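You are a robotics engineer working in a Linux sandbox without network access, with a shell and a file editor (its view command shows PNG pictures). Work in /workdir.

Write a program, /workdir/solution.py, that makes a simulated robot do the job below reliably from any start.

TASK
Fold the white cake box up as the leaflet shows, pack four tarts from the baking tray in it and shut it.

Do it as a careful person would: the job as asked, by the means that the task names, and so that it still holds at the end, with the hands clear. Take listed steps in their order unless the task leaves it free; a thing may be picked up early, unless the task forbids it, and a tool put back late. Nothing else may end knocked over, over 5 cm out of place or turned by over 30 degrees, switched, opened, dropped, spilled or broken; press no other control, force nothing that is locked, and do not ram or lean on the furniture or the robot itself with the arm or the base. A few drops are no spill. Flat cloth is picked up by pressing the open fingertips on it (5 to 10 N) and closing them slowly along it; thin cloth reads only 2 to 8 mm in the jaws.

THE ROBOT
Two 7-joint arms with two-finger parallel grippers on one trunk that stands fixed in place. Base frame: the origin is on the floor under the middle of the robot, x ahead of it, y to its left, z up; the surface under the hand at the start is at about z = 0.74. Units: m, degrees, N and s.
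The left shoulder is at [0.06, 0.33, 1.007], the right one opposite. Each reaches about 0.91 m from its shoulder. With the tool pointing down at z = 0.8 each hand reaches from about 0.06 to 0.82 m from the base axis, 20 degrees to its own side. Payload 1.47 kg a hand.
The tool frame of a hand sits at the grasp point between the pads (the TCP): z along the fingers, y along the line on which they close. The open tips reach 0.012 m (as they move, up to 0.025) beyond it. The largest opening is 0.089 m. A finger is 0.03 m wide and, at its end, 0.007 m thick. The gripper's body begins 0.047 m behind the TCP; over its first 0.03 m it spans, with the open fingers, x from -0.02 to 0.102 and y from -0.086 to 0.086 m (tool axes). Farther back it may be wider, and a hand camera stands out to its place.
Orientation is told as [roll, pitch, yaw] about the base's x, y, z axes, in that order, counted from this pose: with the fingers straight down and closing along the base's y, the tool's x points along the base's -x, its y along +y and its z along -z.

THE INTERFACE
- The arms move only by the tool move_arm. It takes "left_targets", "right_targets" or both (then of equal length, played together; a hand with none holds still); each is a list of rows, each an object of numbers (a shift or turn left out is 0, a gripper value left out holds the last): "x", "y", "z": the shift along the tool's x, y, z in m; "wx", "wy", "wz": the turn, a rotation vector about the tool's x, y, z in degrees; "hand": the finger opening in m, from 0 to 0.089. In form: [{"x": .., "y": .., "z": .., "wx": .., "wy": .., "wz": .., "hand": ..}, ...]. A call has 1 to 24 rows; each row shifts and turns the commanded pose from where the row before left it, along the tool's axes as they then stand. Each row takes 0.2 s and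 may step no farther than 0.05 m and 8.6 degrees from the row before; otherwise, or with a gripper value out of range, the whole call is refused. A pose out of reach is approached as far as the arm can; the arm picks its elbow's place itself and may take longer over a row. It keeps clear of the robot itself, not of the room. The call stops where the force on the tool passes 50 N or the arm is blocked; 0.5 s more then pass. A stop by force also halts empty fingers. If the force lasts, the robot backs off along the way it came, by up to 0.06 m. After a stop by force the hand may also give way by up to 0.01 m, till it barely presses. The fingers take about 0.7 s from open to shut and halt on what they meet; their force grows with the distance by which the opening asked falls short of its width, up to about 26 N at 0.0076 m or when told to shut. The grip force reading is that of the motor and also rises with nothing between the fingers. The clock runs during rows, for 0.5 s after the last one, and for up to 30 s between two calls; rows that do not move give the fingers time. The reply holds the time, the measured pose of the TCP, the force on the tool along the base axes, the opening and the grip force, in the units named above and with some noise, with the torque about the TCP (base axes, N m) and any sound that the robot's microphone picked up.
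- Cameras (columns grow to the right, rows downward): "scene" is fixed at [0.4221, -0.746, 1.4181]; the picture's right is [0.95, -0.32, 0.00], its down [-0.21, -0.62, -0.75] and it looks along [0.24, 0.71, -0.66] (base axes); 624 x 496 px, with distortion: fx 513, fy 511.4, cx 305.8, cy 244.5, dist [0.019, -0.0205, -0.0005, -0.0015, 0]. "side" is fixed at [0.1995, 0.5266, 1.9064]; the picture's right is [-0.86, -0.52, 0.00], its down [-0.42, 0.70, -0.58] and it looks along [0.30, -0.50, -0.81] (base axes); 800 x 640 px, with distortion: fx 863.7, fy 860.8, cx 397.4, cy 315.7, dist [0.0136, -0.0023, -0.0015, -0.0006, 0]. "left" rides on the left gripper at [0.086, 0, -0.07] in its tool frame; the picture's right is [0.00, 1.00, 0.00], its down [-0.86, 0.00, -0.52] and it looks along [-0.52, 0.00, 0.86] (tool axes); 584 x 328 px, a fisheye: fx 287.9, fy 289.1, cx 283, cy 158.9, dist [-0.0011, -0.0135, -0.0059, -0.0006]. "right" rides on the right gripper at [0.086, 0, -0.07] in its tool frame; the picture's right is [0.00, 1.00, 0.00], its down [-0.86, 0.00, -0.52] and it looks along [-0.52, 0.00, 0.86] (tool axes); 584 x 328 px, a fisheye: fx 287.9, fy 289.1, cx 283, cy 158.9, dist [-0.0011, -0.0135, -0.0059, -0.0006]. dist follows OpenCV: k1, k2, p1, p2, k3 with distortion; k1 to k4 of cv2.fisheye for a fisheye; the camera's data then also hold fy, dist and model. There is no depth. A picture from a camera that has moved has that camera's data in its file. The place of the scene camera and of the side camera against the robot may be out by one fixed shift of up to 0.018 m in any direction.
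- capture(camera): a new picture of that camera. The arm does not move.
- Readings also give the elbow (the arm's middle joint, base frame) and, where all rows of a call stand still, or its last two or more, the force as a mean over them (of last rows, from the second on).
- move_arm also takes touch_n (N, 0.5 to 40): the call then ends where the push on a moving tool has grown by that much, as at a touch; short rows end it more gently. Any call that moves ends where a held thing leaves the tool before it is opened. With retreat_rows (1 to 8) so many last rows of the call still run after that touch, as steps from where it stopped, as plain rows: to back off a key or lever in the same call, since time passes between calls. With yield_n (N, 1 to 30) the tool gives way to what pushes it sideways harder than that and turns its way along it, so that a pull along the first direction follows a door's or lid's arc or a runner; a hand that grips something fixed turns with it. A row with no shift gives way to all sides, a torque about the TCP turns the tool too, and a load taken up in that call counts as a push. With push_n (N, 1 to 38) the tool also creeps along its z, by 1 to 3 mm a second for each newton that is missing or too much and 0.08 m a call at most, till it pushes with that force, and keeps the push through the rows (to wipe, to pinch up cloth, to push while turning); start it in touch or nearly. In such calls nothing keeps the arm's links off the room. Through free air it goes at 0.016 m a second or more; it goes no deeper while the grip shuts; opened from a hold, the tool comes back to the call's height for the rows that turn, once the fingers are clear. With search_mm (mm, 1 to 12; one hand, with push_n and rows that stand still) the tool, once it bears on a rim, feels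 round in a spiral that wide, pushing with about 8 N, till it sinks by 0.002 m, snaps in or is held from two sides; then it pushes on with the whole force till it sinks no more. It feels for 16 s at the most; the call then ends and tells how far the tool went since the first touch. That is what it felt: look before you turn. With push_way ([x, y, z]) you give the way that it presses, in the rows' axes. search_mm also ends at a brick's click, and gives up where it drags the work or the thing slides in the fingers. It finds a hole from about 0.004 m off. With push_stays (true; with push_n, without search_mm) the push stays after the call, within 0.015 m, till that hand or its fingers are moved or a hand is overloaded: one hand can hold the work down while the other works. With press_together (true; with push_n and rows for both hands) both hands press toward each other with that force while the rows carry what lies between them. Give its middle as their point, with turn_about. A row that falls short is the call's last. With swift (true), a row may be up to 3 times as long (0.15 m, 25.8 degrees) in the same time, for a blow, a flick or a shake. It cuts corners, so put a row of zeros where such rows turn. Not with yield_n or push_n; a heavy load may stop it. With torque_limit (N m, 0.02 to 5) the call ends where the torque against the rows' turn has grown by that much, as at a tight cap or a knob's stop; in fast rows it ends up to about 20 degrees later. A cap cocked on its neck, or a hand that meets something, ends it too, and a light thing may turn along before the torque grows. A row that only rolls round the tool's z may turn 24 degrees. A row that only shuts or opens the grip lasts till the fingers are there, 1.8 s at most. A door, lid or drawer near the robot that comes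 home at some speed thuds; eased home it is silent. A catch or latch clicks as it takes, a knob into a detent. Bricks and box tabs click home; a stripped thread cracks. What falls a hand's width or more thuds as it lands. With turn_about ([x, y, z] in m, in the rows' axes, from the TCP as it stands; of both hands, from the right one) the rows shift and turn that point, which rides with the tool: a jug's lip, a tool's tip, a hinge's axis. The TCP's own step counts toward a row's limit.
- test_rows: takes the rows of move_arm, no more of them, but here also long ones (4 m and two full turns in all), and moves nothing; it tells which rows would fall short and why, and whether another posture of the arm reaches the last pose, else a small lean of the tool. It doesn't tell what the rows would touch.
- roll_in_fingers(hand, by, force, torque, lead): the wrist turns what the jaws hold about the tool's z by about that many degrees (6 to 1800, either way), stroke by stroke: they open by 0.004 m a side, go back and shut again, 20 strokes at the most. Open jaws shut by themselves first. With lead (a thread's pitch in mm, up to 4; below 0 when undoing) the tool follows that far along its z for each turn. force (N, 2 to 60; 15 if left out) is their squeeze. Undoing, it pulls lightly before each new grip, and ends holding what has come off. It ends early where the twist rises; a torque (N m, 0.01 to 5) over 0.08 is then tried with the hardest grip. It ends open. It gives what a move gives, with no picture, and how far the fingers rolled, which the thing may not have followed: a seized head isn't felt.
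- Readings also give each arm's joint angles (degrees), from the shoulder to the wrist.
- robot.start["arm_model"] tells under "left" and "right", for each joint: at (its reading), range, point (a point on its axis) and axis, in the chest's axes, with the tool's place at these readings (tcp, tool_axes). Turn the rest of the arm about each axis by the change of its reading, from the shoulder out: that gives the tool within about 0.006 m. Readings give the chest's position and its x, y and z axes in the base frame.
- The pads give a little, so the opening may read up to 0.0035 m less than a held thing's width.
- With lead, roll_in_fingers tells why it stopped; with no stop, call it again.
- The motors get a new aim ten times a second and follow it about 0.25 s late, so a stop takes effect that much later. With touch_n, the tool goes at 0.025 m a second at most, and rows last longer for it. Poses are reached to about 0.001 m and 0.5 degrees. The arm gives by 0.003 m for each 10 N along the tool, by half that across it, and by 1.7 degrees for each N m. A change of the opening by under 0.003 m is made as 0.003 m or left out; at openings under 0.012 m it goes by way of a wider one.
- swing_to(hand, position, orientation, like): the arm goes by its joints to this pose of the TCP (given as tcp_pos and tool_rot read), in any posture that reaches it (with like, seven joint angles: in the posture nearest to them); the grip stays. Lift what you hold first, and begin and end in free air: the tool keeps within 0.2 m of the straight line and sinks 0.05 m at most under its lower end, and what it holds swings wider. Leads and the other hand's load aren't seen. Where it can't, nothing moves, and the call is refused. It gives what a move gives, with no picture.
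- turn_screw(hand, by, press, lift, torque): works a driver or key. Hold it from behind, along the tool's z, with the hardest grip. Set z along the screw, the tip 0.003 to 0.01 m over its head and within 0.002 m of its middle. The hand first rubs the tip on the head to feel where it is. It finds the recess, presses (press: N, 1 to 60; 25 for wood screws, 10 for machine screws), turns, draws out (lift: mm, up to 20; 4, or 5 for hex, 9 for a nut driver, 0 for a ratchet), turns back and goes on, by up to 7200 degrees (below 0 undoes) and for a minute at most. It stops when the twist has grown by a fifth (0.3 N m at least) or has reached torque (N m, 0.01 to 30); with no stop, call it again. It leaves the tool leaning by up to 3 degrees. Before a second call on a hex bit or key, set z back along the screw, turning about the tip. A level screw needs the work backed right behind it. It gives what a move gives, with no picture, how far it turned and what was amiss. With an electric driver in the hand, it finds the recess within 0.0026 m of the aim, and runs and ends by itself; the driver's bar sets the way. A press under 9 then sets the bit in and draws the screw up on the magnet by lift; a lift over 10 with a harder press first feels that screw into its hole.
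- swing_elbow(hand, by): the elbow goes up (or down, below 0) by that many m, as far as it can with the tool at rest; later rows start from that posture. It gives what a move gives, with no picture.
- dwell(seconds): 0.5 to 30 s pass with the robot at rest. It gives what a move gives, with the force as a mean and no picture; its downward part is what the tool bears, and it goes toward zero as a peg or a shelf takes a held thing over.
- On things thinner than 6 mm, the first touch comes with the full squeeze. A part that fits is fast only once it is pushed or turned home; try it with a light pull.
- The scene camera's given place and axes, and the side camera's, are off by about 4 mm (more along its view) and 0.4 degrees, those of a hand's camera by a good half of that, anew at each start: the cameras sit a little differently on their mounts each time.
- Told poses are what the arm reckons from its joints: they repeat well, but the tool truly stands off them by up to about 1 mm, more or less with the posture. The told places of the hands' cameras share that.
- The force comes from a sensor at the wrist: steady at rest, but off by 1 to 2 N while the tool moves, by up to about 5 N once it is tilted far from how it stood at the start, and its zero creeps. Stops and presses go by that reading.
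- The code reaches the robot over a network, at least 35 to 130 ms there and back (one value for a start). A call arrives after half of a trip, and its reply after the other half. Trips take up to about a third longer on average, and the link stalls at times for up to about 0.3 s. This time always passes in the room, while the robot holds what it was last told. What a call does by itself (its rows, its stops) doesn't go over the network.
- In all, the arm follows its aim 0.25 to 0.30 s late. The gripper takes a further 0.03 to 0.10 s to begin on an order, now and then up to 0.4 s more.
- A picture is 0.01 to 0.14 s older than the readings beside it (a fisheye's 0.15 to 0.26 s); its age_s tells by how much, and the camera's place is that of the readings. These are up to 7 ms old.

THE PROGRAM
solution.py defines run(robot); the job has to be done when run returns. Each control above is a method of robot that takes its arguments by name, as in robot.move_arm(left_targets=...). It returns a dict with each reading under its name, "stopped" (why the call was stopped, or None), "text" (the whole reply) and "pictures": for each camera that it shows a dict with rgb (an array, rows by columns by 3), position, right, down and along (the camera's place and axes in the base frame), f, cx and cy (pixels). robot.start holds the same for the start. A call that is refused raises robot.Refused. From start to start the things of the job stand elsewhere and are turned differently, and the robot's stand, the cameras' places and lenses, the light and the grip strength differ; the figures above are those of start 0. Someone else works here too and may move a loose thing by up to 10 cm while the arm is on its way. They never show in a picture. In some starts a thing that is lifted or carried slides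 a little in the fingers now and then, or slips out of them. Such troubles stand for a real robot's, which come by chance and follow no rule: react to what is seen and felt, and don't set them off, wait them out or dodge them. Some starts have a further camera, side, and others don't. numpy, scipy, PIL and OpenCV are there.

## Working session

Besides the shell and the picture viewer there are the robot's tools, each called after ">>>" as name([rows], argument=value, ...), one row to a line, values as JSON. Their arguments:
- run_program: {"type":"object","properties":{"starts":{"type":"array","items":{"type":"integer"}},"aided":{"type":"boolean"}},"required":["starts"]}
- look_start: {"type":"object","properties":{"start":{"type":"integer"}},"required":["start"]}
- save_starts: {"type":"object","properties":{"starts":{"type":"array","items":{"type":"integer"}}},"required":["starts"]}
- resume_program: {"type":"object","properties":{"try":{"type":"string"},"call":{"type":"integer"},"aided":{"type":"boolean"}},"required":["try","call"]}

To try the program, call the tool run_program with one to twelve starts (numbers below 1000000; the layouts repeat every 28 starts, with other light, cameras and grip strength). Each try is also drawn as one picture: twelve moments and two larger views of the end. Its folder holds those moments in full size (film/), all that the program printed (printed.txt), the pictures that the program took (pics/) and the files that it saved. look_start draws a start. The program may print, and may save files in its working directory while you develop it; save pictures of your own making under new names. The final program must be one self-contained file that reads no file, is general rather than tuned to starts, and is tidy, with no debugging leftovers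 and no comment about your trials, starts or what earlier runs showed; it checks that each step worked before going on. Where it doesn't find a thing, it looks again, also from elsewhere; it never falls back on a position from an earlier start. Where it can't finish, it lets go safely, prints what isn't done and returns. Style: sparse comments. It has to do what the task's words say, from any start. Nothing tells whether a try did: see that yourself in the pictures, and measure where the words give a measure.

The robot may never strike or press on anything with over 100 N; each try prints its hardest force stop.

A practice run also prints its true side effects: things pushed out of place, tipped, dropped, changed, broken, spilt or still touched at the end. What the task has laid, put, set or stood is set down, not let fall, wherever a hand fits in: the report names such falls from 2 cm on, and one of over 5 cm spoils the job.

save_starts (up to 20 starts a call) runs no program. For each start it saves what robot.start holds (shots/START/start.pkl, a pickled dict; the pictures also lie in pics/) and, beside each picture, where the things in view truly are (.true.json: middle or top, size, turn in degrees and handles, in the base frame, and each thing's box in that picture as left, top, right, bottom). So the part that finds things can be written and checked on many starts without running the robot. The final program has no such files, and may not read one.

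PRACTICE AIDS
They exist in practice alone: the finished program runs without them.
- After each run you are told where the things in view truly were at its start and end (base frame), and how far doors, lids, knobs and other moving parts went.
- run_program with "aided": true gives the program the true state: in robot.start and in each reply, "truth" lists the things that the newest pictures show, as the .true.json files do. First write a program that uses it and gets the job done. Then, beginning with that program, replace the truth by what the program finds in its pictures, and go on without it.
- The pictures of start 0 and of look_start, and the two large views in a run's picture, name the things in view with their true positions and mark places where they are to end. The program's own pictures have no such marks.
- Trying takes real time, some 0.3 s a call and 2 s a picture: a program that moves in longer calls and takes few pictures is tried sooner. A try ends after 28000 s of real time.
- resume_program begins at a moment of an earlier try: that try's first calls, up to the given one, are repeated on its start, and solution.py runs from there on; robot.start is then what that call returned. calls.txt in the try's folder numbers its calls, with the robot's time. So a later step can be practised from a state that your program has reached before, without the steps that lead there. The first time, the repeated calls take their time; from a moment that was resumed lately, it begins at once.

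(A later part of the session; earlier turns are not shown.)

View /workdir/v/m.png

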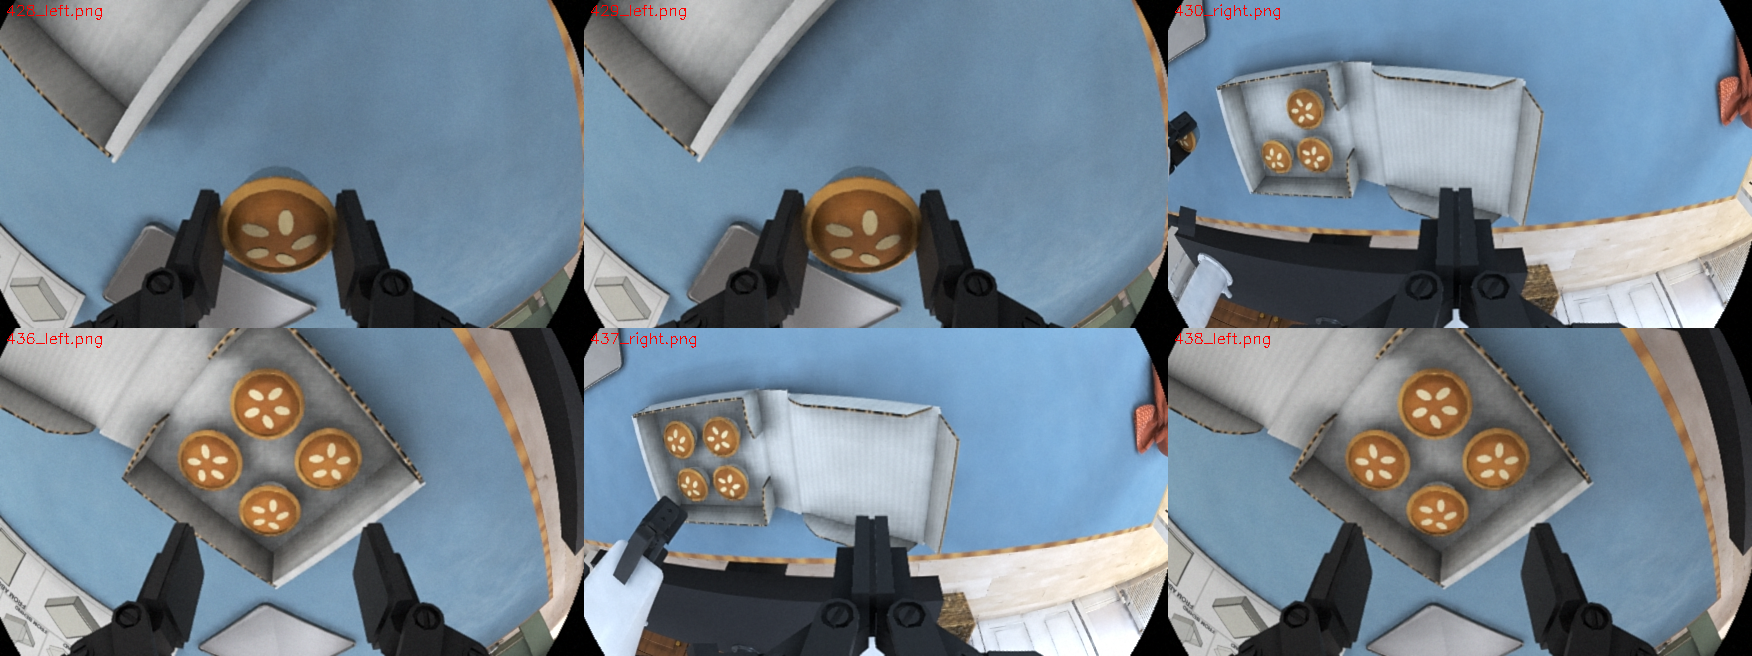

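>>> run_program(starts=[5012,5013,5014,5015,5016,5017,5018,5019,5020,5021,5022,5023])

```text
start 5012: the program ran to its end; ended at 708 s after 444 calls; force stops 0; side effects: none; picture: runs/074_start5012/film.png
truly, at the start (base frame, m): white cake box middle [0.651, -0.235, 0.741], turned 91.0 degrees; tart middle [0.603, 0.118, 0.756], turned 143.0 degrees; white cake box inside top [0.649, -0.235, 0.742], turned 91.0 degrees; tart middle [0.691, 0.137, 0.756], turned 103.0 degrees; tart middle [0.584, 0.206, 0.756], turned -137.0 degrees; tart middle [0.671, 0.225, 0.756], turned -177.0 degrees; white cake box right lid wing middle [0.435, -0.146, 0.741], turned to 0.0 degrees (shut 90.0, open 0.0); white cake box lid middle [0.44, -0.24, 0.741], turned to 0.0 degrees (shut 90.0, open 0.0); white cake box lid flap middle [0.341, -0.242, 0.741], turned to 0.0 degrees (shut 90.0, open 0.0); white cake box right back ear middle [0.541, -0.135, 0.741], turned to 0.0 degrees (shut 90.0, open 0.0); white cake box back wall middle [0.543, -0.237, 0.741], turned to -0.0 degrees (shut 90.0, open 0.0); baking tray middle [0.637, 0.171, 0.743], turned 103.0 degrees; white cake box left lid wing middle [0.439, -0.333, 0.741], turned to 0.0 degrees (shut 90.0, open 0.0); white cake box left back ear middle [0.546, -0.34, 0.741], turned to 0.0 degrees (shut 90.0, open 0.0); white cake box right side middle [0.648, -0.132, 0.741], turned to 0.0 degrees (shut 90.0, open 0.0); yellow napkin middle [0.64, 0.448, 0.755], its own corners [[0.523, 0.49, 0.743], [0.562, 0.404, 0.74], [0.7, 0.354, 0.742], [0.67, 0.507, 0.744]], 33% lying open
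truly, at the end (base frame, m): white cake box middle [0.457, -0.103, 0.741], turned 180.0 degrees; tart middle [0.424, -0.139, 0.755], turned 143.0 degrees; white cake box inside top [0.457, -0.104, 0.742], turned 180.0 degrees; tart middle [0.489, -0.14, 0.755], turned -137.0 degrees; tart middle [0.426, -0.071, 0.755], turned 102.0 degrees; tart middle [0.49, -0.071, 0.755], turned -179.0 degrees; white cake box wall top middle [0.457, -0.019, 0.784], turned to 88.7 degrees (shut 90.0, open 0.0); white cake box lid middle [0.457, -0.11, 0.784], turned to 92.9 degrees (shut 90.0, open 0.0); white cake box lid flap middle [0.457, -0.028, 0.767], turned to 86.5 degrees (shut 90.0, open 0.0); white cake box back wall middle [0.456, -0.19, 0.762], turned to 87.0 degrees (shut 90.0, open 0.0); white cake box front wall middle [0.457, -0.016, 0.762], turned to 89.3 degrees (shut 90.0, open 0.0); white cake box inner wall middle [0.457, -0.023, 0.763], turned to 90.4 degrees (shut 90.0, open 0.0); white cake box right back ear middle [0.399, -0.186, 0.762], turned to 89.3 degrees (shut 90.0, open 0.0); white cake box left back ear middle [0.514, -0.187, 0.762], turned to 89.3 degrees (shut 90.0, open 0.0); white cake box left front ear middle [0.512, -0.02, 0.763], turned to 89.5 degrees (shut 90.0, open 0.0); white cake box right front ear middle [0.402, -0.019, 0.763], turned to 89.5 degrees (shut 90.0, open 0.0)
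truly, parts that move: white cake box right lid wing turns from 90 (shut) to 0 (open) degrees: 0 at the start, -0.1 to 172 on the way, 91.3 at the end; white cake box lid turns from 90 (shut) to 0 (open) degrees: 0 at the start, -1.7 to 92.9 on the way, 92.9 at the end; white cake box lid flap turns from 90 (shut) to 0 (open) degrees: 0 at the start, -9.3 to 110.6 on the way, 86.5 at the end; white cake box right back ear turns from 90 (shut) to 0 (open) degrees: 0 at the start, -7.4 to 170.9 on the way, 89.3 at the end; white cake box back wall turns from 90 (shut) to 0 (open) degrees: -0 at the start, -1.9 to 90.6 on the way, 87 at the end; white cake box left lid wing turns from 90 (shut) to 0 (open) degrees: 0 at the start, -0.2 to 172 on the way, 91.3 at the end; white cake box left back ear turns from 90 (shut) to 0 (open) degrees: 0 at the start, -0.6 to 170 on the way, 89.3 at the end; white cake box right side turns from 90 (shut) to 0 (open) degrees: 0 at the start, 0 to 138.1 on the way, 89.1 at the end
The box is folded, holds four tarts and is shut.

start 5013: the program ran to its end; ended at 686 s after 428 calls; force stops 0; side effects: none; picture: runs/074_start5013/film.png
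truly, at the start (base frame, m): white cake box middle [0.605, -0.146, 0.742], turned -170.0 degrees; tart middle [0.59, 0.113, 0.757], turned 62.0 degrees; white cake box inside top [0.606, -0.148, 0.743], turned -170.0 degrees; tart middle [0.633, 0.193, 0.757], turned 142.0 degrees; tart middle [0.511, 0.156, 0.757], turned 102.0 degrees; tart middle [0.554, 0.235, 0.757], turned -178.0 degrees; white cake box back wall middle [0.624, -0.253, 0.742], turned to -0.0 degrees (shut 90.0, open 0.0); white cake box right side middle [0.504, -0.164, 0.742], turned to 0.0 degrees (shut 90.0, open 0.0); white cake box right back ear middle [0.523, -0.27, 0.742], turned to 0.0 degrees (shut 90.0, open 0.0); white cake box left side middle [0.707, -0.128, 0.742], turned to 0.0 degrees (shut 90.0, open 0.0); white cake box left back ear middle [0.725, -0.234, 0.742], turned to 0.0 degrees (shut 90.0, open 0.0); white cake box front wall middle [0.586, -0.039, 0.742], turned to -0.0 degrees (shut 90.0, open 0.0); white cake box wall top middle [0.582, -0.015, 0.742], turned to -0.0 degrees (shut 90.0, open 0.0); white cake box right front ear middle [0.485, -0.055, 0.742], turned to -0.0 degrees (shut 90.0, open 0.0); white cake box lid middle [0.642, -0.354, 0.742], turned to 0.0 degrees (shut 90.0, open 0.0); white cake box left front ear middle [0.687, -0.019, 0.742], turned to -0.0 degrees (shut 90.0, open 0.0)
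truly, at the end (base frame, m): white cake box middle [0.456, -0.104, 0.742], turned -180.0 degrees; tart middle [0.423, -0.14, 0.756], turned 102.0 degrees; white cake box inside top [0.456, -0.106, 0.743], turned -180.0 degrees; tart middle [0.49, -0.14, 0.756], turned 62.0 degrees; tart middle [0.421, -0.074, 0.756], turned -179.0 degrees; tart middle [0.488, -0.072, 0.756], turned 143.0 degrees; white cake box wall top middle [0.456, -0.02, 0.785], turned to 88.7 degrees (shut 90.0, open 0.0); white cake box lid middle [0.456, -0.111, 0.785], turned to 92.9 degrees (shut 90.0, open 0.0); white cake box lid flap middle [0.456, -0.029, 0.768], turned to 86.4 degrees (shut 90.0, open 0.0); white cake box back wall middle [0.456, -0.192, 0.764], turned to 87.0 degrees (shut 90.0, open 0.0); white cake box front wall middle [0.456, -0.017, 0.764], turned to 89.3 degrees (shut 90.0, open 0.0); white cake box inner wall middle [0.456, -0.024, 0.764], turned to 90.4 degrees (shut 90.0, open 0.0); white cake box right back ear middle [0.399, -0.188, 0.764], turned to 89.3 degrees (shut 90.0, open 0.0); white cake box right front ear middle [0.401, -0.021, 0.764], turned to 89.5 degrees (shut 90.0, open 0.0); white cake box left back ear middle [0.514, -0.187, 0.764], turned to 89.3 degrees (shut 90.0, open 0.0); white cake box left front ear middle [0.51, -0.02, 0.764], turned to 89.5 degrees (shut 90.0, open 0.0)
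truly, parts that move: white cake box back wall turns from 90 (shut) to 0 (open) degrees: -0 at the start, -2 to 90.6 on the way, 87 at the end; white cake box right side turns from 90 (shut) to 0 (open) degrees: 0 at the start, 0 to 137.1 on the way, 89.1 at the end; white cake box right back ear turns from 90 (shut) to 0 (open) degrees: 0 at the start, -5 to 171.6 on the way, 89.3 at the end; white cake box left side turns from 90 (shut) to 0 (open) degrees: 0 at the start, 0 to 134.5 on the way, 89.1 at the end; white cake box left back ear turns from 90 (shut) to 0 (open) degrees: 0 at the start, -0.7 to 169 on the way, 89.3 at the end; white cake box front wall turns from 90 (shut) to 0 (open) degrees: -0 at the start, -0 to 90.6 on the way, 89.3 at the end; white cake box wall top turns from 90 (shut) to 0 (open) degrees: -0 at the start, -0 to 99.1 on the way, 88.7 at the end; white cake box right front ear turns from 90 (shut) to 0 (open) degrees: -0 at the start, -5.1 to 144.2 on the way, 89.5 at the end
The box is folded, holds four tarts and is shut.

start 5014: the program ran to its end; ended at 667 s after 417 calls; force stops 0; side effects: none; picture: runs/074_start5014/film.png
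truly, at the start (base frame, m): white cake box middle [0.611, -0.182, 0.736], turned -172.0 degrees; tart middle [0.582, 0.136, 0.751], turned 152.0 degrees; white cake box inside top [0.612, -0.184, 0.737], turned -172.0 degrees; tart middle [0.632, 0.252, 0.751], turned -168.0 degrees; tart middle [0.665, 0.169, 0.751], turned 112.0 degrees; tart middle [0.548, 0.219, 0.751], turned -128.0 degrees; white cake box right side middle [0.509, -0.198, 0.736], turned to 0.0 degrees (shut 90.0, open 0.0); white cake box right front ear middle [0.493, -0.088, 0.736], turned to -0.0 degrees (shut 90.0, open 0.0); white cake box right back ear middle [0.525, -0.304, 0.736], turned to 0.0 degrees (shut 90.0, open 0.0); white cake box front wall middle [0.596, -0.075, 0.736], turned to -0.0 degrees (shut 90.0, open 0.0); white cake box wall top middle [0.592, -0.051, 0.736], turned to -0.0 degrees (shut 90.0, open 0.0); white cake box back wall middle [0.627, -0.29, 0.736], turned to -0.0 degrees (shut 90.0, open 0.0); white cake box inner wall middle [0.588, -0.027, 0.736], turned to 0.0 degrees (shut 90.0, open 0.0); baking tray middle [0.607, 0.194, 0.738], turned 112.0 degrees; white cake box right lid wing middle [0.55, -0.408, 0.736], turned to 0.0 degrees (shut 90.0, open 0.0); white cake box left side middle [0.713, -0.167, 0.736], turned to 0.0 degrees (shut 90.0, open 0.0)
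truly, at the end (base frame, m): white cake box middle [0.456, -0.103, 0.736], turned 180.0 degrees; tart middle [0.423, -0.139, 0.75], turned 147.0 degrees; white cake box inside top [0.456, -0.105, 0.737], turned 180.0 degrees; tart middle [0.489, -0.137, 0.75], turned -132.0 degrees; tart middle [0.424, -0.072, 0.75], turned 112.0 degrees; tart middle [0.487, -0.07, 0.75], turned -169.0 degrees; white cake box wall top middle [0.456, -0.02, 0.779], turned to 87.9 degrees (shut 90.0, open 0.0); white cake box lid middle [0.456, -0.11, 0.779], turned to 92.9 degrees (shut 90.0, open 0.0); white cake box lid flap middle [0.456, -0.028, 0.762], turned to 86.5 degrees (shut 90.0, open 0.0); white cake box back wall middle [0.455, -0.191, 0.757], turned to 87.0 degrees (shut 90.0, open 0.0); white cake box front wall middle [0.456, -0.016, 0.757], turned to 89.3 degrees (shut 90.0, open 0.0); white cake box inner wall middle [0.456, -0.023, 0.758], turned to 91.1 degrees (shut 90.0, open 0.0); white cake box right back ear middle [0.398, -0.186, 0.758], turned to 89.3 degrees (shut 90.0, open 0.0); white cake box left back ear middle [0.513, -0.187, 0.758], turned to 89.3 degrees (shut 90.0, open 0.0); white cake box right front ear middle [0.401, -0.019, 0.758], turned to 89.5 degrees (shut 90.0, open 0.0); white cake box left front ear middle [0.511, -0.02, 0.758], turned to 89.5 degrees (shut 90.0, open 0.0)
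truly, parts that move: white cake box right side turns from 90 (shut) to 0 (open) degrees: 0 at the start, 0 to 136.6 on the way, 89.1 at the end; white cake box right front ear turns from 90 (shut) to 0 (open) degrees: -0 at the start, -4.5 to 145.4 on the way, 89.5 at the end; white cake box right back ear turns from 90 (shut) to 0 (open) degrees: 0 at the start, -4.4 to 171.4 on the way, 89.3 at the end; white cake box front wall turns from 90 (shut) to 0 (open) degrees: -0 at the start, -0 to 90.7 on the way, 89.3 at the end; white cake box wall top turns from 90 (shut) to 0 (open) degrees: -0 at the start, -0 to 98.7 on the way, 87.9 at the end; white cake box back wall turns from 90 (shut) to 0 (open) degrees: -0 at the start, -2 to 90.6 on the way, 87 at the end; white cake box inner wall turns from 90 (shut) to 0 (open) degrees: 0 at the start, 0 to 108.5 on the way, 91.1 at the end; white cake box right lid wing turns from 90 (shut) to 0 (open) degrees: 0 at the start, 0 to 172 on the way, 91.2 at the end
The box is folded, holds four tarts and is shut.

start 5015: the program ran to its end; ended at 678 s after 407 calls; force stops 0; side effects: none; picture: runs/074_start5015/film.png
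truly, at the start (base frame, m): white cake box middle [0.623, -0.069, 0.732], turned -179.0 degrees; tart middle [0.56, 0.241, 0.747], turned -6.0 degrees; white cake box inside top [0.623, -0.07, 0.734], turned -179.0 degrees; tart middle [0.658, 0.322, 0.747], turned 114.0 degrees; tart middle [0.569, 0.331, 0.747], turned 34.0 degrees; tart middle [0.649, 0.232, 0.747], turned 74.0 degrees; white cake box right side middle [0.52, -0.071, 0.732], turned to 0.0 degrees (shut 90.0, open 0.0); white cake box right back ear middle [0.522, -0.178, 0.732], turned to 0.0 degrees (shut 90.0, open 0.0); white cake box right front ear middle [0.518, 0.04, 0.732], turned to -0.0 degrees (shut 90.0, open 0.0); yellow napkin middle [0.612, 0.559, 0.746], its own corners [[0.494, 0.598, 0.735], [0.535, 0.513, 0.731], [0.674, 0.466, 0.734], [0.641, 0.619, 0.735]], 33% lying open; white cake box back wall middle [0.625, -0.177, 0.732], turned to -0.0 degrees (shut 90.0, open 0.0); white cake box front wall middle [0.621, 0.04, 0.732], turned to -0.0 degrees (shut 90.0, open 0.0); white cake box wall top middle [0.621, 0.064, 0.732], turned to -0.0 degrees (shut 90.0, open 0.0); white cake box right lid wing middle [0.534, -0.285, 0.732], turned to 0.0 degrees (shut 90.0, open 0.0); baking tray middle [0.609, 0.281, 0.735], turned -6.0 degrees; white cake box inner wall middle [0.62, 0.089, 0.732], turned to 0.0 degrees (shut 90.0, open 0.0)
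truly, at the end (base frame, m): white cake box middle [0.455, -0.104, 0.732], turned 180.0 degrees; tart middle [0.422, -0.139, 0.746], turned -7.0 degrees; white cake box inside top [0.455, -0.105, 0.734], turned 180.0 degrees; tart middle [0.489, -0.138, 0.746], turned 73.0 degrees; tart middle [0.424, -0.072, 0.746], turned 34.0 degrees; tart middle [0.488, -0.072, 0.746], turned 114.0 degrees; white cake box wall top middle [0.456, -0.02, 0.775], turned to 88.8 degrees (shut 90.0, open 0.0); white cake box lid middle [0.455, -0.111, 0.775], turned to 92.9 degrees (shut 90.0, open 0.0); white cake box lid flap middle [0.455, -0.028, 0.758], turned to 86.4 degrees (shut 90.0, open 0.0); white cake box back wall middle [0.454, -0.191, 0.754], turned to 87.0 degrees (shut 90.0, open 0.0); white cake box front wall middle [0.456, -0.017, 0.754], turned to 89.3 degrees (shut 90.0, open 0.0); white cake box inner wall middle [0.455, -0.024, 0.754], turned to 90.3 degrees (shut 90.0, open 0.0); white cake box left front ear middle [0.51, -0.021, 0.754], turned to 89.5 degrees (shut 90.0, open 0.0); white cake box left back ear middle [0.512, -0.188, 0.754], turned to 89.3 degrees (shut 90.0, open 0.0); white cake box right back ear middle [0.397, -0.187, 0.754], turned to 89.3 degrees (shut 90.0, open 0.0); white cake box right front ear middle [0.401, -0.02, 0.754], turned to 89.5 degrees (shut 90.0, open 0.0)
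truly, parts that move: white cake box right side turns from 90 (shut) to 0 (open) degrees: 0 at the start, 0 to 137.9 on the way, 89.1 at the end; white cake box right back ear turns from 90 (shut) to 0 (open) degrees: 0 at the start, -6.6 to 170.6 on the way, 89.3 at the end; white cake box right front ear turns from 90 (shut) to 0 (open) degrees: -0 at the start, -6.6 to 146.3 on the way, 89.5 at the end; white cake box back wall turns from 90 (shut) to 0 (open) degrees: -0 at the start, -2 to 90.6 on the way, 87 at the end; white cake box front wall turns from 90 (shut) to 0 (open) degrees: -0 at the start, -0 to 90.6 on the way, 89.3 at the end; white cake box wall top turns from 90 (shut) to 0 (open) degrees: -0 at the start, -0 to 98.8 on the way, 88.8 at the end; white cake box right lid wing turns from 90 (shut) to 0 (open) degrees: 0 at the start, 0 to 172 on the way, 91.6 at the end; white cake box inner wall turns from 90 (shut) to 0 (open) degrees: 0 at the start, 0 to 108.3 on the way, 90.3 at the end
The box is folded, holds four tarts and is shut.

start 5016: the program ran to its end; ended at 688 s after 425 calls; force stops 0; side effects: none; picture: runs/074_start5016/film.png
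truly, at the start (base frame, m): white cake box middle [0.671, -0.179, 0.74], turned -173.0 degrees; tart middle [0.586, 0.157, 0.755], turned -100.0 degrees; white cake box inside top [0.671, -0.18, 0.741], turned -173.0 degrees; tart middle [0.654, 0.099, 0.755], turned 180.0 degrees; tart middle [0.713, 0.167, 0.755], turned 140.0 degrees; tart middle [0.644, 0.226, 0.755], turned -140.0 degrees; white cake box right side middle [0.569, -0.192, 0.74], turned to 0.0 degrees (shut 90.0, open 0.0); white cake box right front ear middle [0.555, -0.082, 0.74], turned to -0.0 degrees (shut 90.0, open 0.0); white cake box right back ear middle [0.583, -0.298, 0.74], turned to 0.0 degrees (shut 90.0, open 0.0); baking tray middle [0.649, 0.162, 0.742], turned 140.0 degrees; white cake box front wall middle [0.658, -0.071, 0.74], turned to -0.0 degrees (shut 90.0, open 0.0); white cake box wall top middle [0.655, -0.047, 0.74], turned to -0.0 degrees (shut 90.0, open 0.0); white cake box inner wall middle [0.652, -0.022, 0.74], turned to 0.0 degrees (shut 90.0, open 0.0); white cake box back wall middle [0.685, -0.286, 0.74], turned to -0.0 degrees (shut 90.0, open 0.0); white cake box right lid wing middle [0.605, -0.403, 0.74], turned to 0.0 degrees (shut 90.0, open 0.0); yellow napkin middle [0.636, 0.434, 0.754], its own corners [[0.519, 0.476, 0.742], [0.557, 0.389, 0.739], [0.695, 0.339, 0.741], [0.666, 0.492, 0.742]], 33% lying open
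truly, at the end (base frame, m): white cake box middle [0.457, -0.105, 0.74], turned -180.0 degrees; tart middle [0.423, -0.141, 0.754], turned -101.0 degrees; white cake box inside top [0.457, -0.107, 0.741], turned -180.0 degrees; tart middle [0.489, -0.141, 0.754], turned 178.0 degrees; tart middle [0.424, -0.075, 0.754], turned -138.0 degrees; tart middle [0.489, -0.075, 0.754], turned 141.0 degrees; white cake box wall top middle [0.457, -0.022, 0.783], turned to 89.5 degrees (shut 90.0, open 0.0); white cake box lid middle [0.457, -0.112, 0.782], turned to 93.0 degrees (shut 90.0, open 0.0); white cake box lid flap middle [0.457, -0.03, 0.765], turned to 86.4 degrees (shut 90.0, open 0.0); white cake box back wall middle [0.457, -0.193, 0.761], turned to 87.1 degrees (shut 90.0, open 0.0); white cake box front wall middle [0.457, -0.018, 0.761], turned to 89.3 degrees (shut 90.0, open 0.0); white cake box inner wall middle [0.457, -0.026, 0.761], turned to 89.6 degrees (shut 90.0, open 0.0); white cake box right back ear middle [0.4, -0.189, 0.761], turned to 89.3 degrees (shut 90.0, open 0.0); white cake box right front ear middle [0.402, -0.022, 0.761], turned to 89.5 degrees (shut 90.0, open 0.0); white cake box left back ear middle [0.515, -0.189, 0.761], turned to 89.3 degrees (shut 90.0, open 0.0); white cake box left front ear middle [0.511, -0.022, 0.761], turned to 89.5 degrees (shut 90.0, open 0.0)
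truly, parts that move: white cake box right side turns from 90 (shut) to 0 (open) degrees: 0 at the start, 0 to 137.7 on the way, 89.2 at the end; white cake box right front ear turns from 90 (shut) to 0 (open) degrees: -0 at the start, -6.4 to 147.6 on the way, 89.5 at the end; white cake box right back ear turns from 90 (shut) to 0 (open) degrees: 0 at the start, -6.3 to 169.2 on the way, 89.3 at the end; white cake box front wall turns from 90 (shut) to 0 (open) degrees: -0 at the start, -0 to 90.7 on the way, 89.3 at the end; white cake box wall top turns from 90 (shut) to 0 (open) degrees: -0 at the start, -0 to 99.1 on the way, 89.5 at the end; white cake box inner wall turns from 90 (shut) to 0 (open) degrees: 0 at the start, 0 to 108.6 on the way, 89.6 at the end; white cake box back wall turns from 90 (shut) to 0 (open) degrees: -0 at the start, -2.1 to 90.6 on the way, 87.1 at the end; white cake box right lid wing turns from 90 (shut) to 0 (open) degrees: 0 at the start, -0.1 to 172 on the way, 91.7 at the end
The box is folded, holds four tarts and is shut.

start 5017: the program ran to its end; ended at 684 s after 430 calls; force stops 0; side effects: none; picture: runs/074_start5017/film.png
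truly, at the start (base frame, m): white cake box middle [0.655, -0.297, 0.741], turned -173.0 degrees; tart middle [0.76, 0.067, 0.756], turned 63.0 degrees; white cake box inside top [0.655, -0.299, 0.742], turned -173.0 degrees; tart middle [0.685, 0.019, 0.756], turned 23.0 degrees; tart middle [0.712, 0.143, 0.756], turned -17.0 degrees; tart middle [0.636, 0.094, 0.756], turned -57.0 degrees; white cake box right front ear middle [0.539, -0.201, 0.741], turned to -0.0 degrees (shut 90.0, open 0.0); white cake box right side middle [0.552, -0.31, 0.741], turned to 0.0 degrees (shut 90.0, open 0.0); white cake box wall top middle [0.638, -0.165, 0.741], turned to -0.0 degrees (shut 90.0, open 0.0); white cake box front wall middle [0.641, -0.19, 0.741], turned to -0.0 degrees (shut 90.0, open 0.0); white cake box inner wall middle [0.635, -0.141, 0.741], turned to 0.0 degrees (shut 90.0, open 0.0); white cake box right back ear middle [0.566, -0.417, 0.741], turned to 0.0 degrees (shut 90.0, open 0.0); white cake box left front ear middle [0.743, -0.175, 0.741], turned to -0.0 degrees (shut 90.0, open 0.0); white cake box back wall middle [0.668, -0.405, 0.741], turned to -0.0 degrees (shut 90.0, open 0.0); white cake box left side middle [0.757, -0.284, 0.741], turned to 0.0 degrees (shut 90.0, open 0.0)
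truly, at the end (base frame, m): white cake box middle [0.458, -0.104, 0.741], turned -180.0 degrees; tart middle [0.425, -0.138, 0.755], turned -58.0 degrees; white cake box inside top [0.458, -0.106, 0.742], turned -180.0 degrees; tart middle [0.492, -0.139, 0.755], turned 22.0 degrees; tart middle [0.425, -0.073, 0.755], turned -17.0 degrees; tart middle [0.491, -0.074, 0.755], turned 122.0 degrees; white cake box wall top middle [0.458, -0.021, 0.784], turned to 91.7 degrees (shut 90.0, open 0.0); white cake box lid middle [0.458, -0.111, 0.783], turned to 93.1 degrees (shut 90.0, open 0.0); white cake box lid flap middle [0.458, -0.029, 0.766], turned to 86.3 degrees (shut 90.0, open 0.0); white cake box back wall middle [0.458, -0.192, 0.762], turned to 87.1 degrees (shut 90.0, open 0.0); white cake box front wall middle [0.458, -0.017, 0.762], turned to 89.3 degrees (shut 90.0, open 0.0); white cake box inner wall middle [0.458, -0.024, 0.762], turned to 87.4 degrees (shut 90.0, open 0.0); white cake box right back ear middle [0.401, -0.188, 0.762], turned to 89.3 degrees (shut 90.0, open 0.0); white cake box left back ear middle [0.515, -0.187, 0.762], turned to 89.3 degrees (shut 90.0, open 0.0); white cake box left front ear middle [0.512, -0.02, 0.762], turned to 89.5 degrees (shut 90.0, open 0.0); white cake box right front ear middle [0.403, -0.021, 0.762], turned to 89.5 degrees (shut 90.0, open 0.0)
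truly, parts that move: white cake box right front ear turns from 90 (shut) to 0 (open) degrees: -0 at the start, -6.5 to 145.1 on the way, 89.5 at the end; white cake box right side turns from 90 (shut) to 0 (open) degrees: 0 at the start, 0 to 137.7 on the way, 89.7 at the end; white cake box wall top turns from 90 (shut) to 0 (open) degrees: -0 at the start, -0 to 99.1 on the way, 91.7 at the end; white cake box front wall turns from 90 (shut) to 0 (open) degrees: -0 at the start, -0 to 90.6 on the way, 89.3 at the end; white cake box inner wall turns from 90 (shut) to 0 (open) degrees: 0 at the start, 0 to 108.7 on the way, 87.4 at the end; white cake box right back ear turns from 90 (shut) to 0 (open) degrees: 0 at the start, -6.5 to 171.6 on the way, 89.3 at the end; white cake box left front ear turns from 90 (shut) to 0 (open) degrees: -0 at the start, -1.4 to 144.2 on the way, 89.5 at the end; white cake box back wall turns from 90 (shut) to 0 (open) degrees: -0 at the start, -2 to 90.6 on the way, 87.1 at the end
The box is folded, holds four tarts and is shut.

start 5018: the program ran to its end; ended at 716 s after 466 calls; force stops 0; side effects: none; picture: runs/074_start5018/film.png
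truly, at the start (base frame, m): white cake box middle [0.596, -0.144, 0.738], turned 143.0 degrees; tart middle [0.66, 0.187, 0.753], turned 174.0 degrees; white cake box inside top [0.595, -0.145, 0.74], turned 143.0 degrees; tart middle [0.57, 0.18, 0.753], turned -146.0 degrees; tart middle [0.577, 0.091, 0.753], turned 134.0 degrees; tart middle [0.667, 0.097, 0.753], turned 94.0 degrees; white cake box right back ear middle [0.449, -0.167, 0.738], turned to 0.0 degrees (shut 90.0, open 0.0); white cake box right lid wing middle [0.393, -0.258, 0.738], turned to 0.0 degrees (shut 90.0, open 0.0); white cake box right side middle [0.514, -0.082, 0.738], turned to 0.0 degrees (shut 90.0, open 0.0); white cake box back wall middle [0.531, -0.23, 0.738], turned to -0.0 degrees (shut 90.0, open 0.0); white cake box lid middle [0.469, -0.312, 0.738], turned to 0.0 degrees (shut 90.0, open 0.0); white cake box left back ear middle [0.613, -0.292, 0.738], turned to 0.0 degrees (shut 90.0, open 0.0); white cake box right front ear middle [0.581, 0.006, 0.738], turned to -0.0 degrees (shut 90.0, open 0.0); white cake box lid flap middle [0.409, -0.391, 0.738], turned to 0.0 degrees (shut 90.0, open 0.0); white cake box left lid wing middle [0.542, -0.371, 0.738], turned to 0.0 degrees (shut 90.0, open 0.0); baking tray middle [0.619, 0.139, 0.741], turned 94.0 degrees
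truly, at the end (base frame, m): white cake box middle [0.456, -0.104, 0.738], turned 180.0 degrees; tart middle [0.423, -0.14, 0.752], turned 133.0 degrees; white cake box inside top [0.456, -0.105, 0.74], turned 180.0 degrees; tart middle [0.491, -0.14, 0.752], turned -146.0 degrees; tart middle [0.422, -0.074, 0.752], turned 93.0 degrees; tart middle [0.489, -0.074, 0.752], turned 174.0 degrees; white cake box wall top middle [0.456, -0.02, 0.781], turned to 88.9 degrees (shut 90.0, open 0.0); white cake box lid middle [0.456, -0.111, 0.781], turned to 93.1 degrees (shut 90.0, open 0.0); white cake box lid flap middle [0.456, -0.029, 0.764], turned to 86.2 degrees (shut 90.0, open 0.0); white cake box back wall middle [0.456, -0.192, 0.76], turned to 87.1 degrees (shut 90.0, open 0.0); white cake box front wall middle [0.456, -0.017, 0.76], turned to 89.3 degrees (shut 90.0, open 0.0); white cake box inner wall middle [0.456, -0.024, 0.76], turned to 90.2 degrees (shut 90.0, open 0.0); white cake box right back ear middle [0.398, -0.187, 0.76], turned to 89.3 degrees (shut 90.0, open 0.0); white cake box left back ear middle [0.513, -0.187, 0.76], turned to 89.3 degrees (shut 90.0, open 0.0); white cake box right front ear middle [0.401, -0.02, 0.76], turned to 89.5 degrees (shut 90.0, open 0.0); white cake box left front ear middle [0.511, -0.02, 0.76], turned to 89.5 degrees (shut 90.0, open 0.0)
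truly, parts that move: white cake box right back ear turns from 90 (shut) to 0 (open) degrees: 0 at the start, -4.6 to 171.7 on the way, 89.3 at the end; white cake box right lid wing turns from 90 (shut) to 0 (open) degrees: 0 at the start, 0 to 172 on the way, 91.6 at the end; white cake box right side turns from 90 (shut) to 0 (open) degrees: 0 at the start, 0 to 136.8 on the way, 89.1 at the end; white cake box back wall turns from 90 (shut) to 0 (open) degrees: -0 at the start, -2 to 90.6 on the way, 87.1 at the end; white cake box lid turns from 90 (shut) to 0 (open) degrees: 0 at the start, -0.9 to 93.1 on the way, 93.1 at the end; white cake box left back ear turns from 90 (shut) to 0 (open) degrees: 0 at the start, -1.4 to 167.9 on the way, 89.3 at the end; white cake box right front ear turns from 90 (shut) to 0 (open) degrees: -0 at the start, -4.6 to 145.3 on the way, 89.5 at the end; white cake box lid flap turns from 90 (shut) to 0 (open) degrees: 0 at the start, -13.6 to 109.5 on the way, 86.2 at the end
The box is folded, holds four tarts and is shut.

start 5019: the program ran to its end; ended at 662 s after 422 calls; force stops 0; side effects: none; picture: runs/074_start5019/film.png
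truly, at the start (base frame, m): white cake box middle [0.649, -0.132, 0.751], turned -179.0 degrees; tart middle [0.674, 0.23, 0.766], turned -68.0 degrees; white cake box inside top [0.649, -0.134, 0.752], turned -179.0 degrees; tart middle [0.646, 0.145, 0.766], turned 12.0 degrees; tart middle [0.56, 0.173, 0.766], turned -28.0 degrees; tart middle [0.589, 0.258, 0.766], turned -108.0 degrees; white cake box right side middle [0.546, -0.134, 0.751], turned to 0.0 degrees (shut 90.0, open 0.0); white cake box right back ear middle [0.547, -0.241, 0.751], turned to 0.0 degrees (shut 90.0, open 0.0); white cake box right front ear middle [0.544, -0.023, 0.751], turned to -0.0 degrees (shut 90.0, open 0.0); baking tray middle [0.617, 0.202, 0.753], turned -108.0 degrees; white cake box back wall middle [0.65, -0.241, 0.751], turned to -0.0 degrees (shut 90.0, open 0.0); white cake box front wall middle [0.647, -0.024, 0.751], turned to -0.0 degrees (shut 90.0, open 0.0); white cake box right lid wing middle [0.558, -0.348, 0.751], turned to 0.0 degrees (shut 90.0, open 0.0); white cake box wall top middle [0.647, 0.001, 0.751], turned to -0.0 degrees (shut 90.0, open 0.0); white cake box inner wall middle [0.647, 0.025, 0.751], turned to 0.0 degrees (shut 90.0, open 0.0); white cake box lid middle [0.652, -0.344, 0.751], turned to 0.0 degrees (shut 90.0, open 0.0)
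truly, at the end (base frame, m): white cake box middle [0.456, -0.106, 0.751], turned 180.0 degrees; tart middle [0.423, -0.141, 0.765], turned -28.0 degrees; white cake box inside top [0.456, -0.108, 0.752], turned 180.0 degrees; tart middle [0.489, -0.141, 0.765], turned 12.0 degrees; tart middle [0.425, -0.075, 0.765], turned -109.0 degrees; tart middle [0.49, -0.075, 0.765], turned -68.0 degrees; white cake box wall top middle [0.456, -0.022, 0.794], turned to 88.8 degrees (shut 90.0, open 0.0); white cake box lid middle [0.456, -0.113, 0.794], turned to 93.0 degrees (shut 90.0, open 0.0); white cake box lid flap middle [0.456, -0.031, 0.777], turned to 86.4 degrees (shut 90.0, open 0.0); white cake box back wall middle [0.456, -0.194, 0.773], turned to 87.0 degrees (shut 90.0, open 0.0); white cake box front wall middle [0.456, -0.019, 0.773], turned to 89.3 degrees (shut 90.0, open 0.0); white cake box inner wall middle [0.456, -0.026, 0.773], turned to 90.3 degrees (shut 90.0, open 0.0); white cake box left back ear middle [0.513, -0.19, 0.773], turned to 89.3 degrees (shut 90.0, open 0.0); white cake box right back ear middle [0.398, -0.189, 0.773], turned to 89.3 degrees (shut 90.0, open 0.0); white cake box right front ear middle [0.402, -0.022, 0.773], turned to 89.5 degrees (shut 90.0, open 0.0); white cake box left front ear middle [0.511, -0.023, 0.773], turned to 89.5 degrees (shut 90.0, open 0.0)
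truly, parts that move: white cake box right side turns from 90 (shut) to 0 (open) degrees: 0 at the start, 0 to 136.5 on the way, 89.1 at the end; white cake box right back ear turns from 90 (shut) to 0 (open) degrees: 0 at the start, -3.9 to 171.3 on the way, 89.3 at the end; white cake box right front ear turns from 90 (shut) to 0 (open) degrees: -0 at the start, -3.9 to 146.2 on the way, 89.5 at the end; white cake box back wall turns from 90 (shut) to 0 (open) degrees: -0 at the start, -2.1 to 90.6 on the way, 87 at the end; white cake box front wall turns from 90 (shut) to 0 (open) degrees: -0 at the start, -0 to 90.7 on the way, 89.3 at the end; white cake box right lid wing turns from 90 (shut) to 0 (open) degrees: 0 at the start, 0 to 172 on the way, 91.3 at the end; white cake box wall top turns from 90 (shut) to 0 (open) degrees: -0 at the start, -0 to 99.2 on the way, 88.8 at the end; white cake box inner wall turns from 90 (shut) to 0 (open) degrees: 0 at the start, 0 to 108.1 on the way, 90.3 at the end
The box is folded, holds four tarts and is shut.

start 5020: the program ran to its end; ended at 679 s after 421 calls; force stops 0; side effects: none; picture: runs/074_start5020/film.png
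truly, at the start (base frame, m): white cake box middle [0.599, -0.191, 0.741], turned 173.0 degrees; tart middle [0.658, 0.114, 0.756], turned -130.0 degrees; white cake box inside top [0.599, -0.193, 0.742], turned 173.0 degrees; tart middle [0.569, 0.099, 0.756], turned -50.0 degrees; tart middle [0.643, 0.203, 0.756], turned -170.0 degrees; tart middle [0.554, 0.188, 0.756], turned -90.0 degrees; white cake box right side middle [0.497, -0.178, 0.741], turned to 0.0 degrees (shut 90.0, open 0.0); white cake box right back ear middle [0.483, -0.285, 0.741], turned to 0.0 degrees (shut 90.0, open 0.0); white cake box right front ear middle [0.511, -0.069, 0.741], turned to -0.0 degrees (shut 90.0, open 0.0); white cake box back wall middle [0.585, -0.299, 0.741], turned to -0.0 degrees (shut 90.0, open 0.0); white cake box front wall middle [0.613, -0.084, 0.741], turned to -0.0 degrees (shut 90.0, open 0.0); white cake box right lid wing middle [0.478, -0.392, 0.741], turned to 0.0 degrees (shut 90.0, open 0.0); white cake box wall top middle [0.616, -0.059, 0.741], turned to -0.0 degrees (shut 90.0, open 0.0); baking tray middle [0.606, 0.151, 0.743], turned -170.0 degrees; white cake box inner wall middle [0.619, -0.035, 0.741], turned to 0.0 degrees (shut 90.0, open 0.0); white cake box lid middle [0.571, -0.401, 0.741], turned to 0.0 degrees (shut 90.0, open 0.0)
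truly, at the end (base frame, m): white cake box middle [0.457, -0.106, 0.741], turned 180.0 degrees; white cake box inside top [0.457, -0.108, 0.742], turned 180.0 degrees; tart middle [0.424, -0.073, 0.755], turned -131.0 degrees; white cake box wall top middle [0.457, -0.023, 0.784], turned to 88.4 degrees (shut 90.0, open 0.0); white cake box lid middle [0.457, -0.113, 0.784], turned to 93.0 degrees (shut 90.0, open 0.0); white cake box lid flap middle [0.457, -0.031, 0.766], turned to 86.4 degrees (shut 90.0, open 0.0); white cake box front wall middle [0.457, -0.019, 0.762], turned to 89.3 degrees (shut 90.0, open 0.0); white cake box back wall middle [0.456, -0.194, 0.762], turned to 87.0 degrees (shut 90.0, open 0.0); white cake box inner wall middle [0.457, -0.026, 0.763], turned to 90.6 degrees (shut 90.0, open 0.0); white cake box right front ear middle [0.402, -0.022, 0.763], turned to 89.5 degrees (shut 90.0, open 0.0); white cake box left front ear middle [0.512, -0.023, 0.763], turned to 89.5 degrees (shut 90.0, open 0.0); white cake box right back ear middle [0.399, -0.189, 0.762], turned to 89.3 degrees (shut 90.0, open 0.0); white cake box left back ear middle [0.514, -0.19, 0.762], turned to 89.3 degrees (shut 90.0, open 0.0); white cake box right lid wing middle [0.38, -0.11, 0.767], turned to 91.2 degrees (shut 90.0, open 0.0); white cake box left lid wing middle [0.534, -0.111, 0.767], turned to 90.5 degrees (shut 90.0, open 0.0); white cake box right side middle [0.375, -0.106, 0.762], turned to 89.1 degrees (shut 90.0, open 0.0)
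truly, parts that move: white cake box right side turns from 90 (shut) to 0 (open) degrees: 0 at the start, 0 to 137.3 on the way, 89.1 at the end; white cake box right back ear turns from 90 (shut) to 0 (open) degrees: 0 at the start, -5.4 to 169.9 on the way, 89.3 at the end; white cake box right front ear turns from 90 (shut) to 0 (open) degrees: -0 at the start, -5.4 to 147.2 on the way, 89.5 at the end; white cake box back wall turns from 90 (shut) to 0 (open) degrees: -0 at the start, -2 to 90.6 on the way, 87 at the end; white cake box front wall turns from 90 (shut) to 0 (open) degrees: -0 at the start, -0 to 90.7 on the way, 89.3 at the end; white cake box right lid wing turns from 90 (shut) to 0 (open) degrees: 0 at the start, -0.2 to 172 on the way, 91.2 at the end; white cake box wall top turns from 90 (shut) to 0 (open) degrees: -0 at the start, -0 to 98.6 on the way, 88.4 at the end; white cake box inner wall turns from 90 (shut) to 0 (open) degrees: 0 at the start, 0 to 108.1 on the way, 90.6 at the end
The box is folded, holds four tarts and is shut.

start 5021: the program ran to its end; ended at 692 s after 418 calls; force stops 0; side effects: none; picture: runs/074_start5021/film.png
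truly, at the start (base frame, m): white cake box middle [0.669, -0.264, 0.741], turned 159.0 degrees; tart middle [0.623, 0.061, 0.756], turned -179.0 degrees; white cake box inside top [0.668, -0.265, 0.743], turned 159.0 degrees; tart middle [0.553, 0.118, 0.756], turned -99.0 degrees; tart middle [0.61, 0.188, 0.756], turned -139.0 degrees; tart middle [0.68, 0.131, 0.756], turned 141.0 degrees; baking tray middle [0.617, 0.124, 0.744], turned 141.0 degrees; white cake box right back ear middle [0.535, -0.328, 0.741], turned to 0.0 degrees (shut 90.0, open 0.0); white cake box right side middle [0.572, -0.227, 0.741], turned to 0.0 degrees (shut 90.0, open 0.0); white cake box right lid wing middle [0.506, -0.431, 0.741], turned to 0.0 degrees (shut 90.0, open 0.0); yellow napkin middle [0.625, 0.386, 0.755], its own corners [[0.506, 0.422, 0.744], [0.549, 0.338, 0.74], [0.689, 0.294, 0.743], [0.652, 0.446, 0.744]], 33% lying open; white cake box right front ear middle [0.612, -0.124, 0.741], turned to -0.0 degrees (shut 90.0, open 0.0); white cake box back wall middle [0.631, -0.365, 0.741], turned to -0.0 degrees (shut 90.0, open 0.0)
truly, at the end (base frame, m): white cake box middle [0.457, -0.103, 0.741], turned 179.0 degrees; tart middle [0.424, -0.138, 0.755], turned -101.0 degrees; white cake box inside top [0.457, -0.105, 0.743], turned 179.0 degrees; tart middle [0.49, -0.137, 0.755], turned 179.0 degrees; tart middle [0.426, -0.072, 0.755], turned -140.0 degrees; tart middle [0.491, -0.072, 0.755], turned 140.0 degrees; white cake box wall top middle [0.459, -0.02, 0.784], turned to 89.2 degrees (shut 90.0, open 0.0); white cake box lid middle [0.457, -0.11, 0.784], turned to 92.9 degrees (shut 90.0, open 0.0); white cake box lid flap middle [0.458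, -0.028, 0.767], turned to 86.5 degrees (shut 90.0, open 0.0); white cake box front wall middle [0.459, -0.016, 0.763], turned to 89.3 degrees (shut 90.0, open 0.0); white cake box back wall middle [0.456, -0.191, 0.763], turned to 87.0 degrees (shut 90.0, open 0.0); white cake box inner wall middle [0.459, -0.023, 0.763], turned to 89.9 degrees (shut 90.0, open 0.0); white cake box right front ear middle [0.404, -0.019, 0.763], turned to 89.5 degrees (shut 90.0, open 0.0); white cake box left front ear middle [0.513, -0.021, 0.763], turned to 89.5 degrees (shut 90.0, open 0.0); white cake box right back ear middle [0.399, -0.186, 0.763], turned to 89.3 degrees (shut 90.0, open 0.0); white cake box left back ear middle [0.514, -0.187, 0.763], turned to 89.3 degrees (shut 90.0, open 0.0)
truly, parts that move: white cake box right back ear turns from 90 (shut) to 0 (open) degrees: 0 at the start, -5.5 to 170.3 on the way, 89.3 at the end; white cake box right side turns from 90 (shut) to 0 (open) degrees: 0 at the start, 0 to 137.2 on the way, 89.3 at the end; white cake box right lid wing turns from 90 (shut) to 0 (open) degrees: 0 at the start, 0 to 172 on the way, 92.1 at the end; white cake box right front ear turns from 90 (shut) to 0 (open) degrees: -0 at the start, -5.6 to 146.2 on the way, 89.5 at the end; white cake box back wall turns from 90 (shut) to 0 (open) degrees: -0 at the start, -2.7 to 90.6 on the way, 87 at the end; white cake box front wall turns from 90 (shut) to 0 (open) degrees: -0 at the start, -0 to 90.7 on the way, 89.3 at the end; white cake box wall top turns from 90 (shut) to 0 (open) degrees: -0 at the start, -0.1 to 91.2 on the way, 89.2 at the end; white cake box inner wall turns from 90 (shut) to 0 (open) degrees: 0 at the start, 0 to 107.6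 on the way, 89.9 at the end
The box is folded, holds four tarts and is shut.

start 5022: the program ran to its end; ended at 683 s after 420 calls; force stops 0; side effects: none; picture: runs/074_start5022/film.png
truly, at the start (base frame, m): white cake box middle [0.627, -0.241, 0.735], turned 170.0 degrees; tart middle [0.5, 0.174, 0.75], turned 58.0 degrees; white cake box inside top [0.626, -0.243, 0.736], turned 170.0 degrees; tart middle [0.586, 0.202, 0.75], turned 138.0 degrees; tart middle [0.614, 0.116, 0.75], turned 98.0 degrees; tart middle [0.528, 0.088, 0.75], turned 18.0 degrees; white cake box right side middle [0.525, -0.223, 0.735], turned to 0.0 degrees (shut 90.0, open 0.0); white cake box right back ear middle [0.506, -0.329, 0.735], turned to 0.0 degrees (shut 90.0, open 0.0); baking tray middle [0.557, 0.145, 0.737], turned 18.0 degrees; white cake box right front ear middle [0.544, -0.115, 0.735], turned to -0.0 degrees (shut 90.0, open 0.0); white cake box right lid wing middle [0.497, -0.436, 0.735], turned to 0.0 degrees (shut 90.0, open 0.0); white cake box back wall middle [0.608, -0.348, 0.735], turned to -0.0 degrees (shut 90.0, open 0.0); white cake box front wall middle [0.645, -0.135, 0.735], turned to -0.0 degrees (shut 90.0, open 0.0); white cake box wall top middle [0.65, -0.11, 0.735], turned to -0.0 degrees (shut 90.0, open 0.0); white cake box inner wall middle [0.654, -0.086, 0.735], turned to 0.0 degrees (shut 90.0, open 0.0); white cake box lid middle [0.59, -0.449, 0.735], turned to 0.0 degrees (shut 90.0, open 0.0)
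truly, at the end (base frame, m): white cake box middle [0.457, -0.104, 0.735], turned 179.0 degrees; tart middle [0.421, -0.14, 0.749], turned 18.0 degrees; white cake box inside top [0.457, -0.106, 0.736], turned 179.0 degrees; tart middle [0.491, -0.14, 0.749], turned 57.0 degrees; tart middle [0.425, -0.072, 0.749], turned 96.0 degrees; tart middle [0.49, -0.072, 0.749], turned 138.0 degrees; white cake box wall top middle [0.458, -0.021, 0.778], turned to 88.2 degrees (shut 90.0, open 0.0); white cake box lid middle [0.457, -0.111, 0.778], turned to 93.0 degrees (shut 90.0, open 0.0); white cake box lid flap middle [0.458, -0.029, 0.761], turned to 86.4 degrees (shut 90.0, open 0.0); white cake box back wall middle [0.456, -0.192, 0.757], turned to 87.0 degrees (shut 90.0, open 0.0); white cake box front wall middle [0.458, -0.017, 0.757], turned to 89.3 degrees (shut 90.0, open 0.0); white cake box inner wall middle [0.458, -0.025, 0.757], turned to 90.8 degrees (shut 90.0, open 0.0); white cake box right back ear middle [0.399, -0.187, 0.757], turned to 89.3 degrees (shut 90.0, open 0.0); white cake box left back ear middle [0.513, -0.189, 0.757], turned to 89.3 degrees (shut 90.0, open 0.0); white cake box left front ear middle [0.513, -0.022, 0.757], turned to 89.5 degrees (shut 90.0, open 0.0); white cake box right front ear middle [0.403, -0.02, 0.757], turned to 89.5 degrees (shut 90.0, open 0.0)
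truly, parts that move: white cake box right side turns from 90 (shut) to 0 (open) degrees: 0 at the start, 0 to 138.1 on the way, 89 at the end; white cake box right back ear turns from 90 (shut) to 0 (open) degrees: 0 at the start, -7.4 to 168.9 on the way, 89.3 at the end; white cake box right front ear turns from 90 (shut) to 0 (open) degrees: -0 at the start, -7.4 to 146.5 on the way, 89.5 at the end; white cake box right lid wing turns from 90 (shut) to 0 (open) degrees: 0 at the start, 0 to 172 on the way, 92.2 at the end; white cake box back wall turns from 90 (shut) to 0 (open) degrees: -0 at the start, -2.1 to 90.6 on the way, 87 at the end; white cake box front wall turns from 90 (shut) to 0 (open) degrees: -0 at the start, -0 to 90.6 on the way, 89.3 at the end; white cake box wall top turns from 90 (shut) to 0 (open) degrees: -0 at the start, -0.1 to 99.2 on the way, 88.2 at the end; white cake box inner wall turns from 90 (shut) to 0 (open) degrees: 0 at the start, 0 to 108.5 on the way, 90.8 at the end
The box is folded, holds four tarts and is shut.

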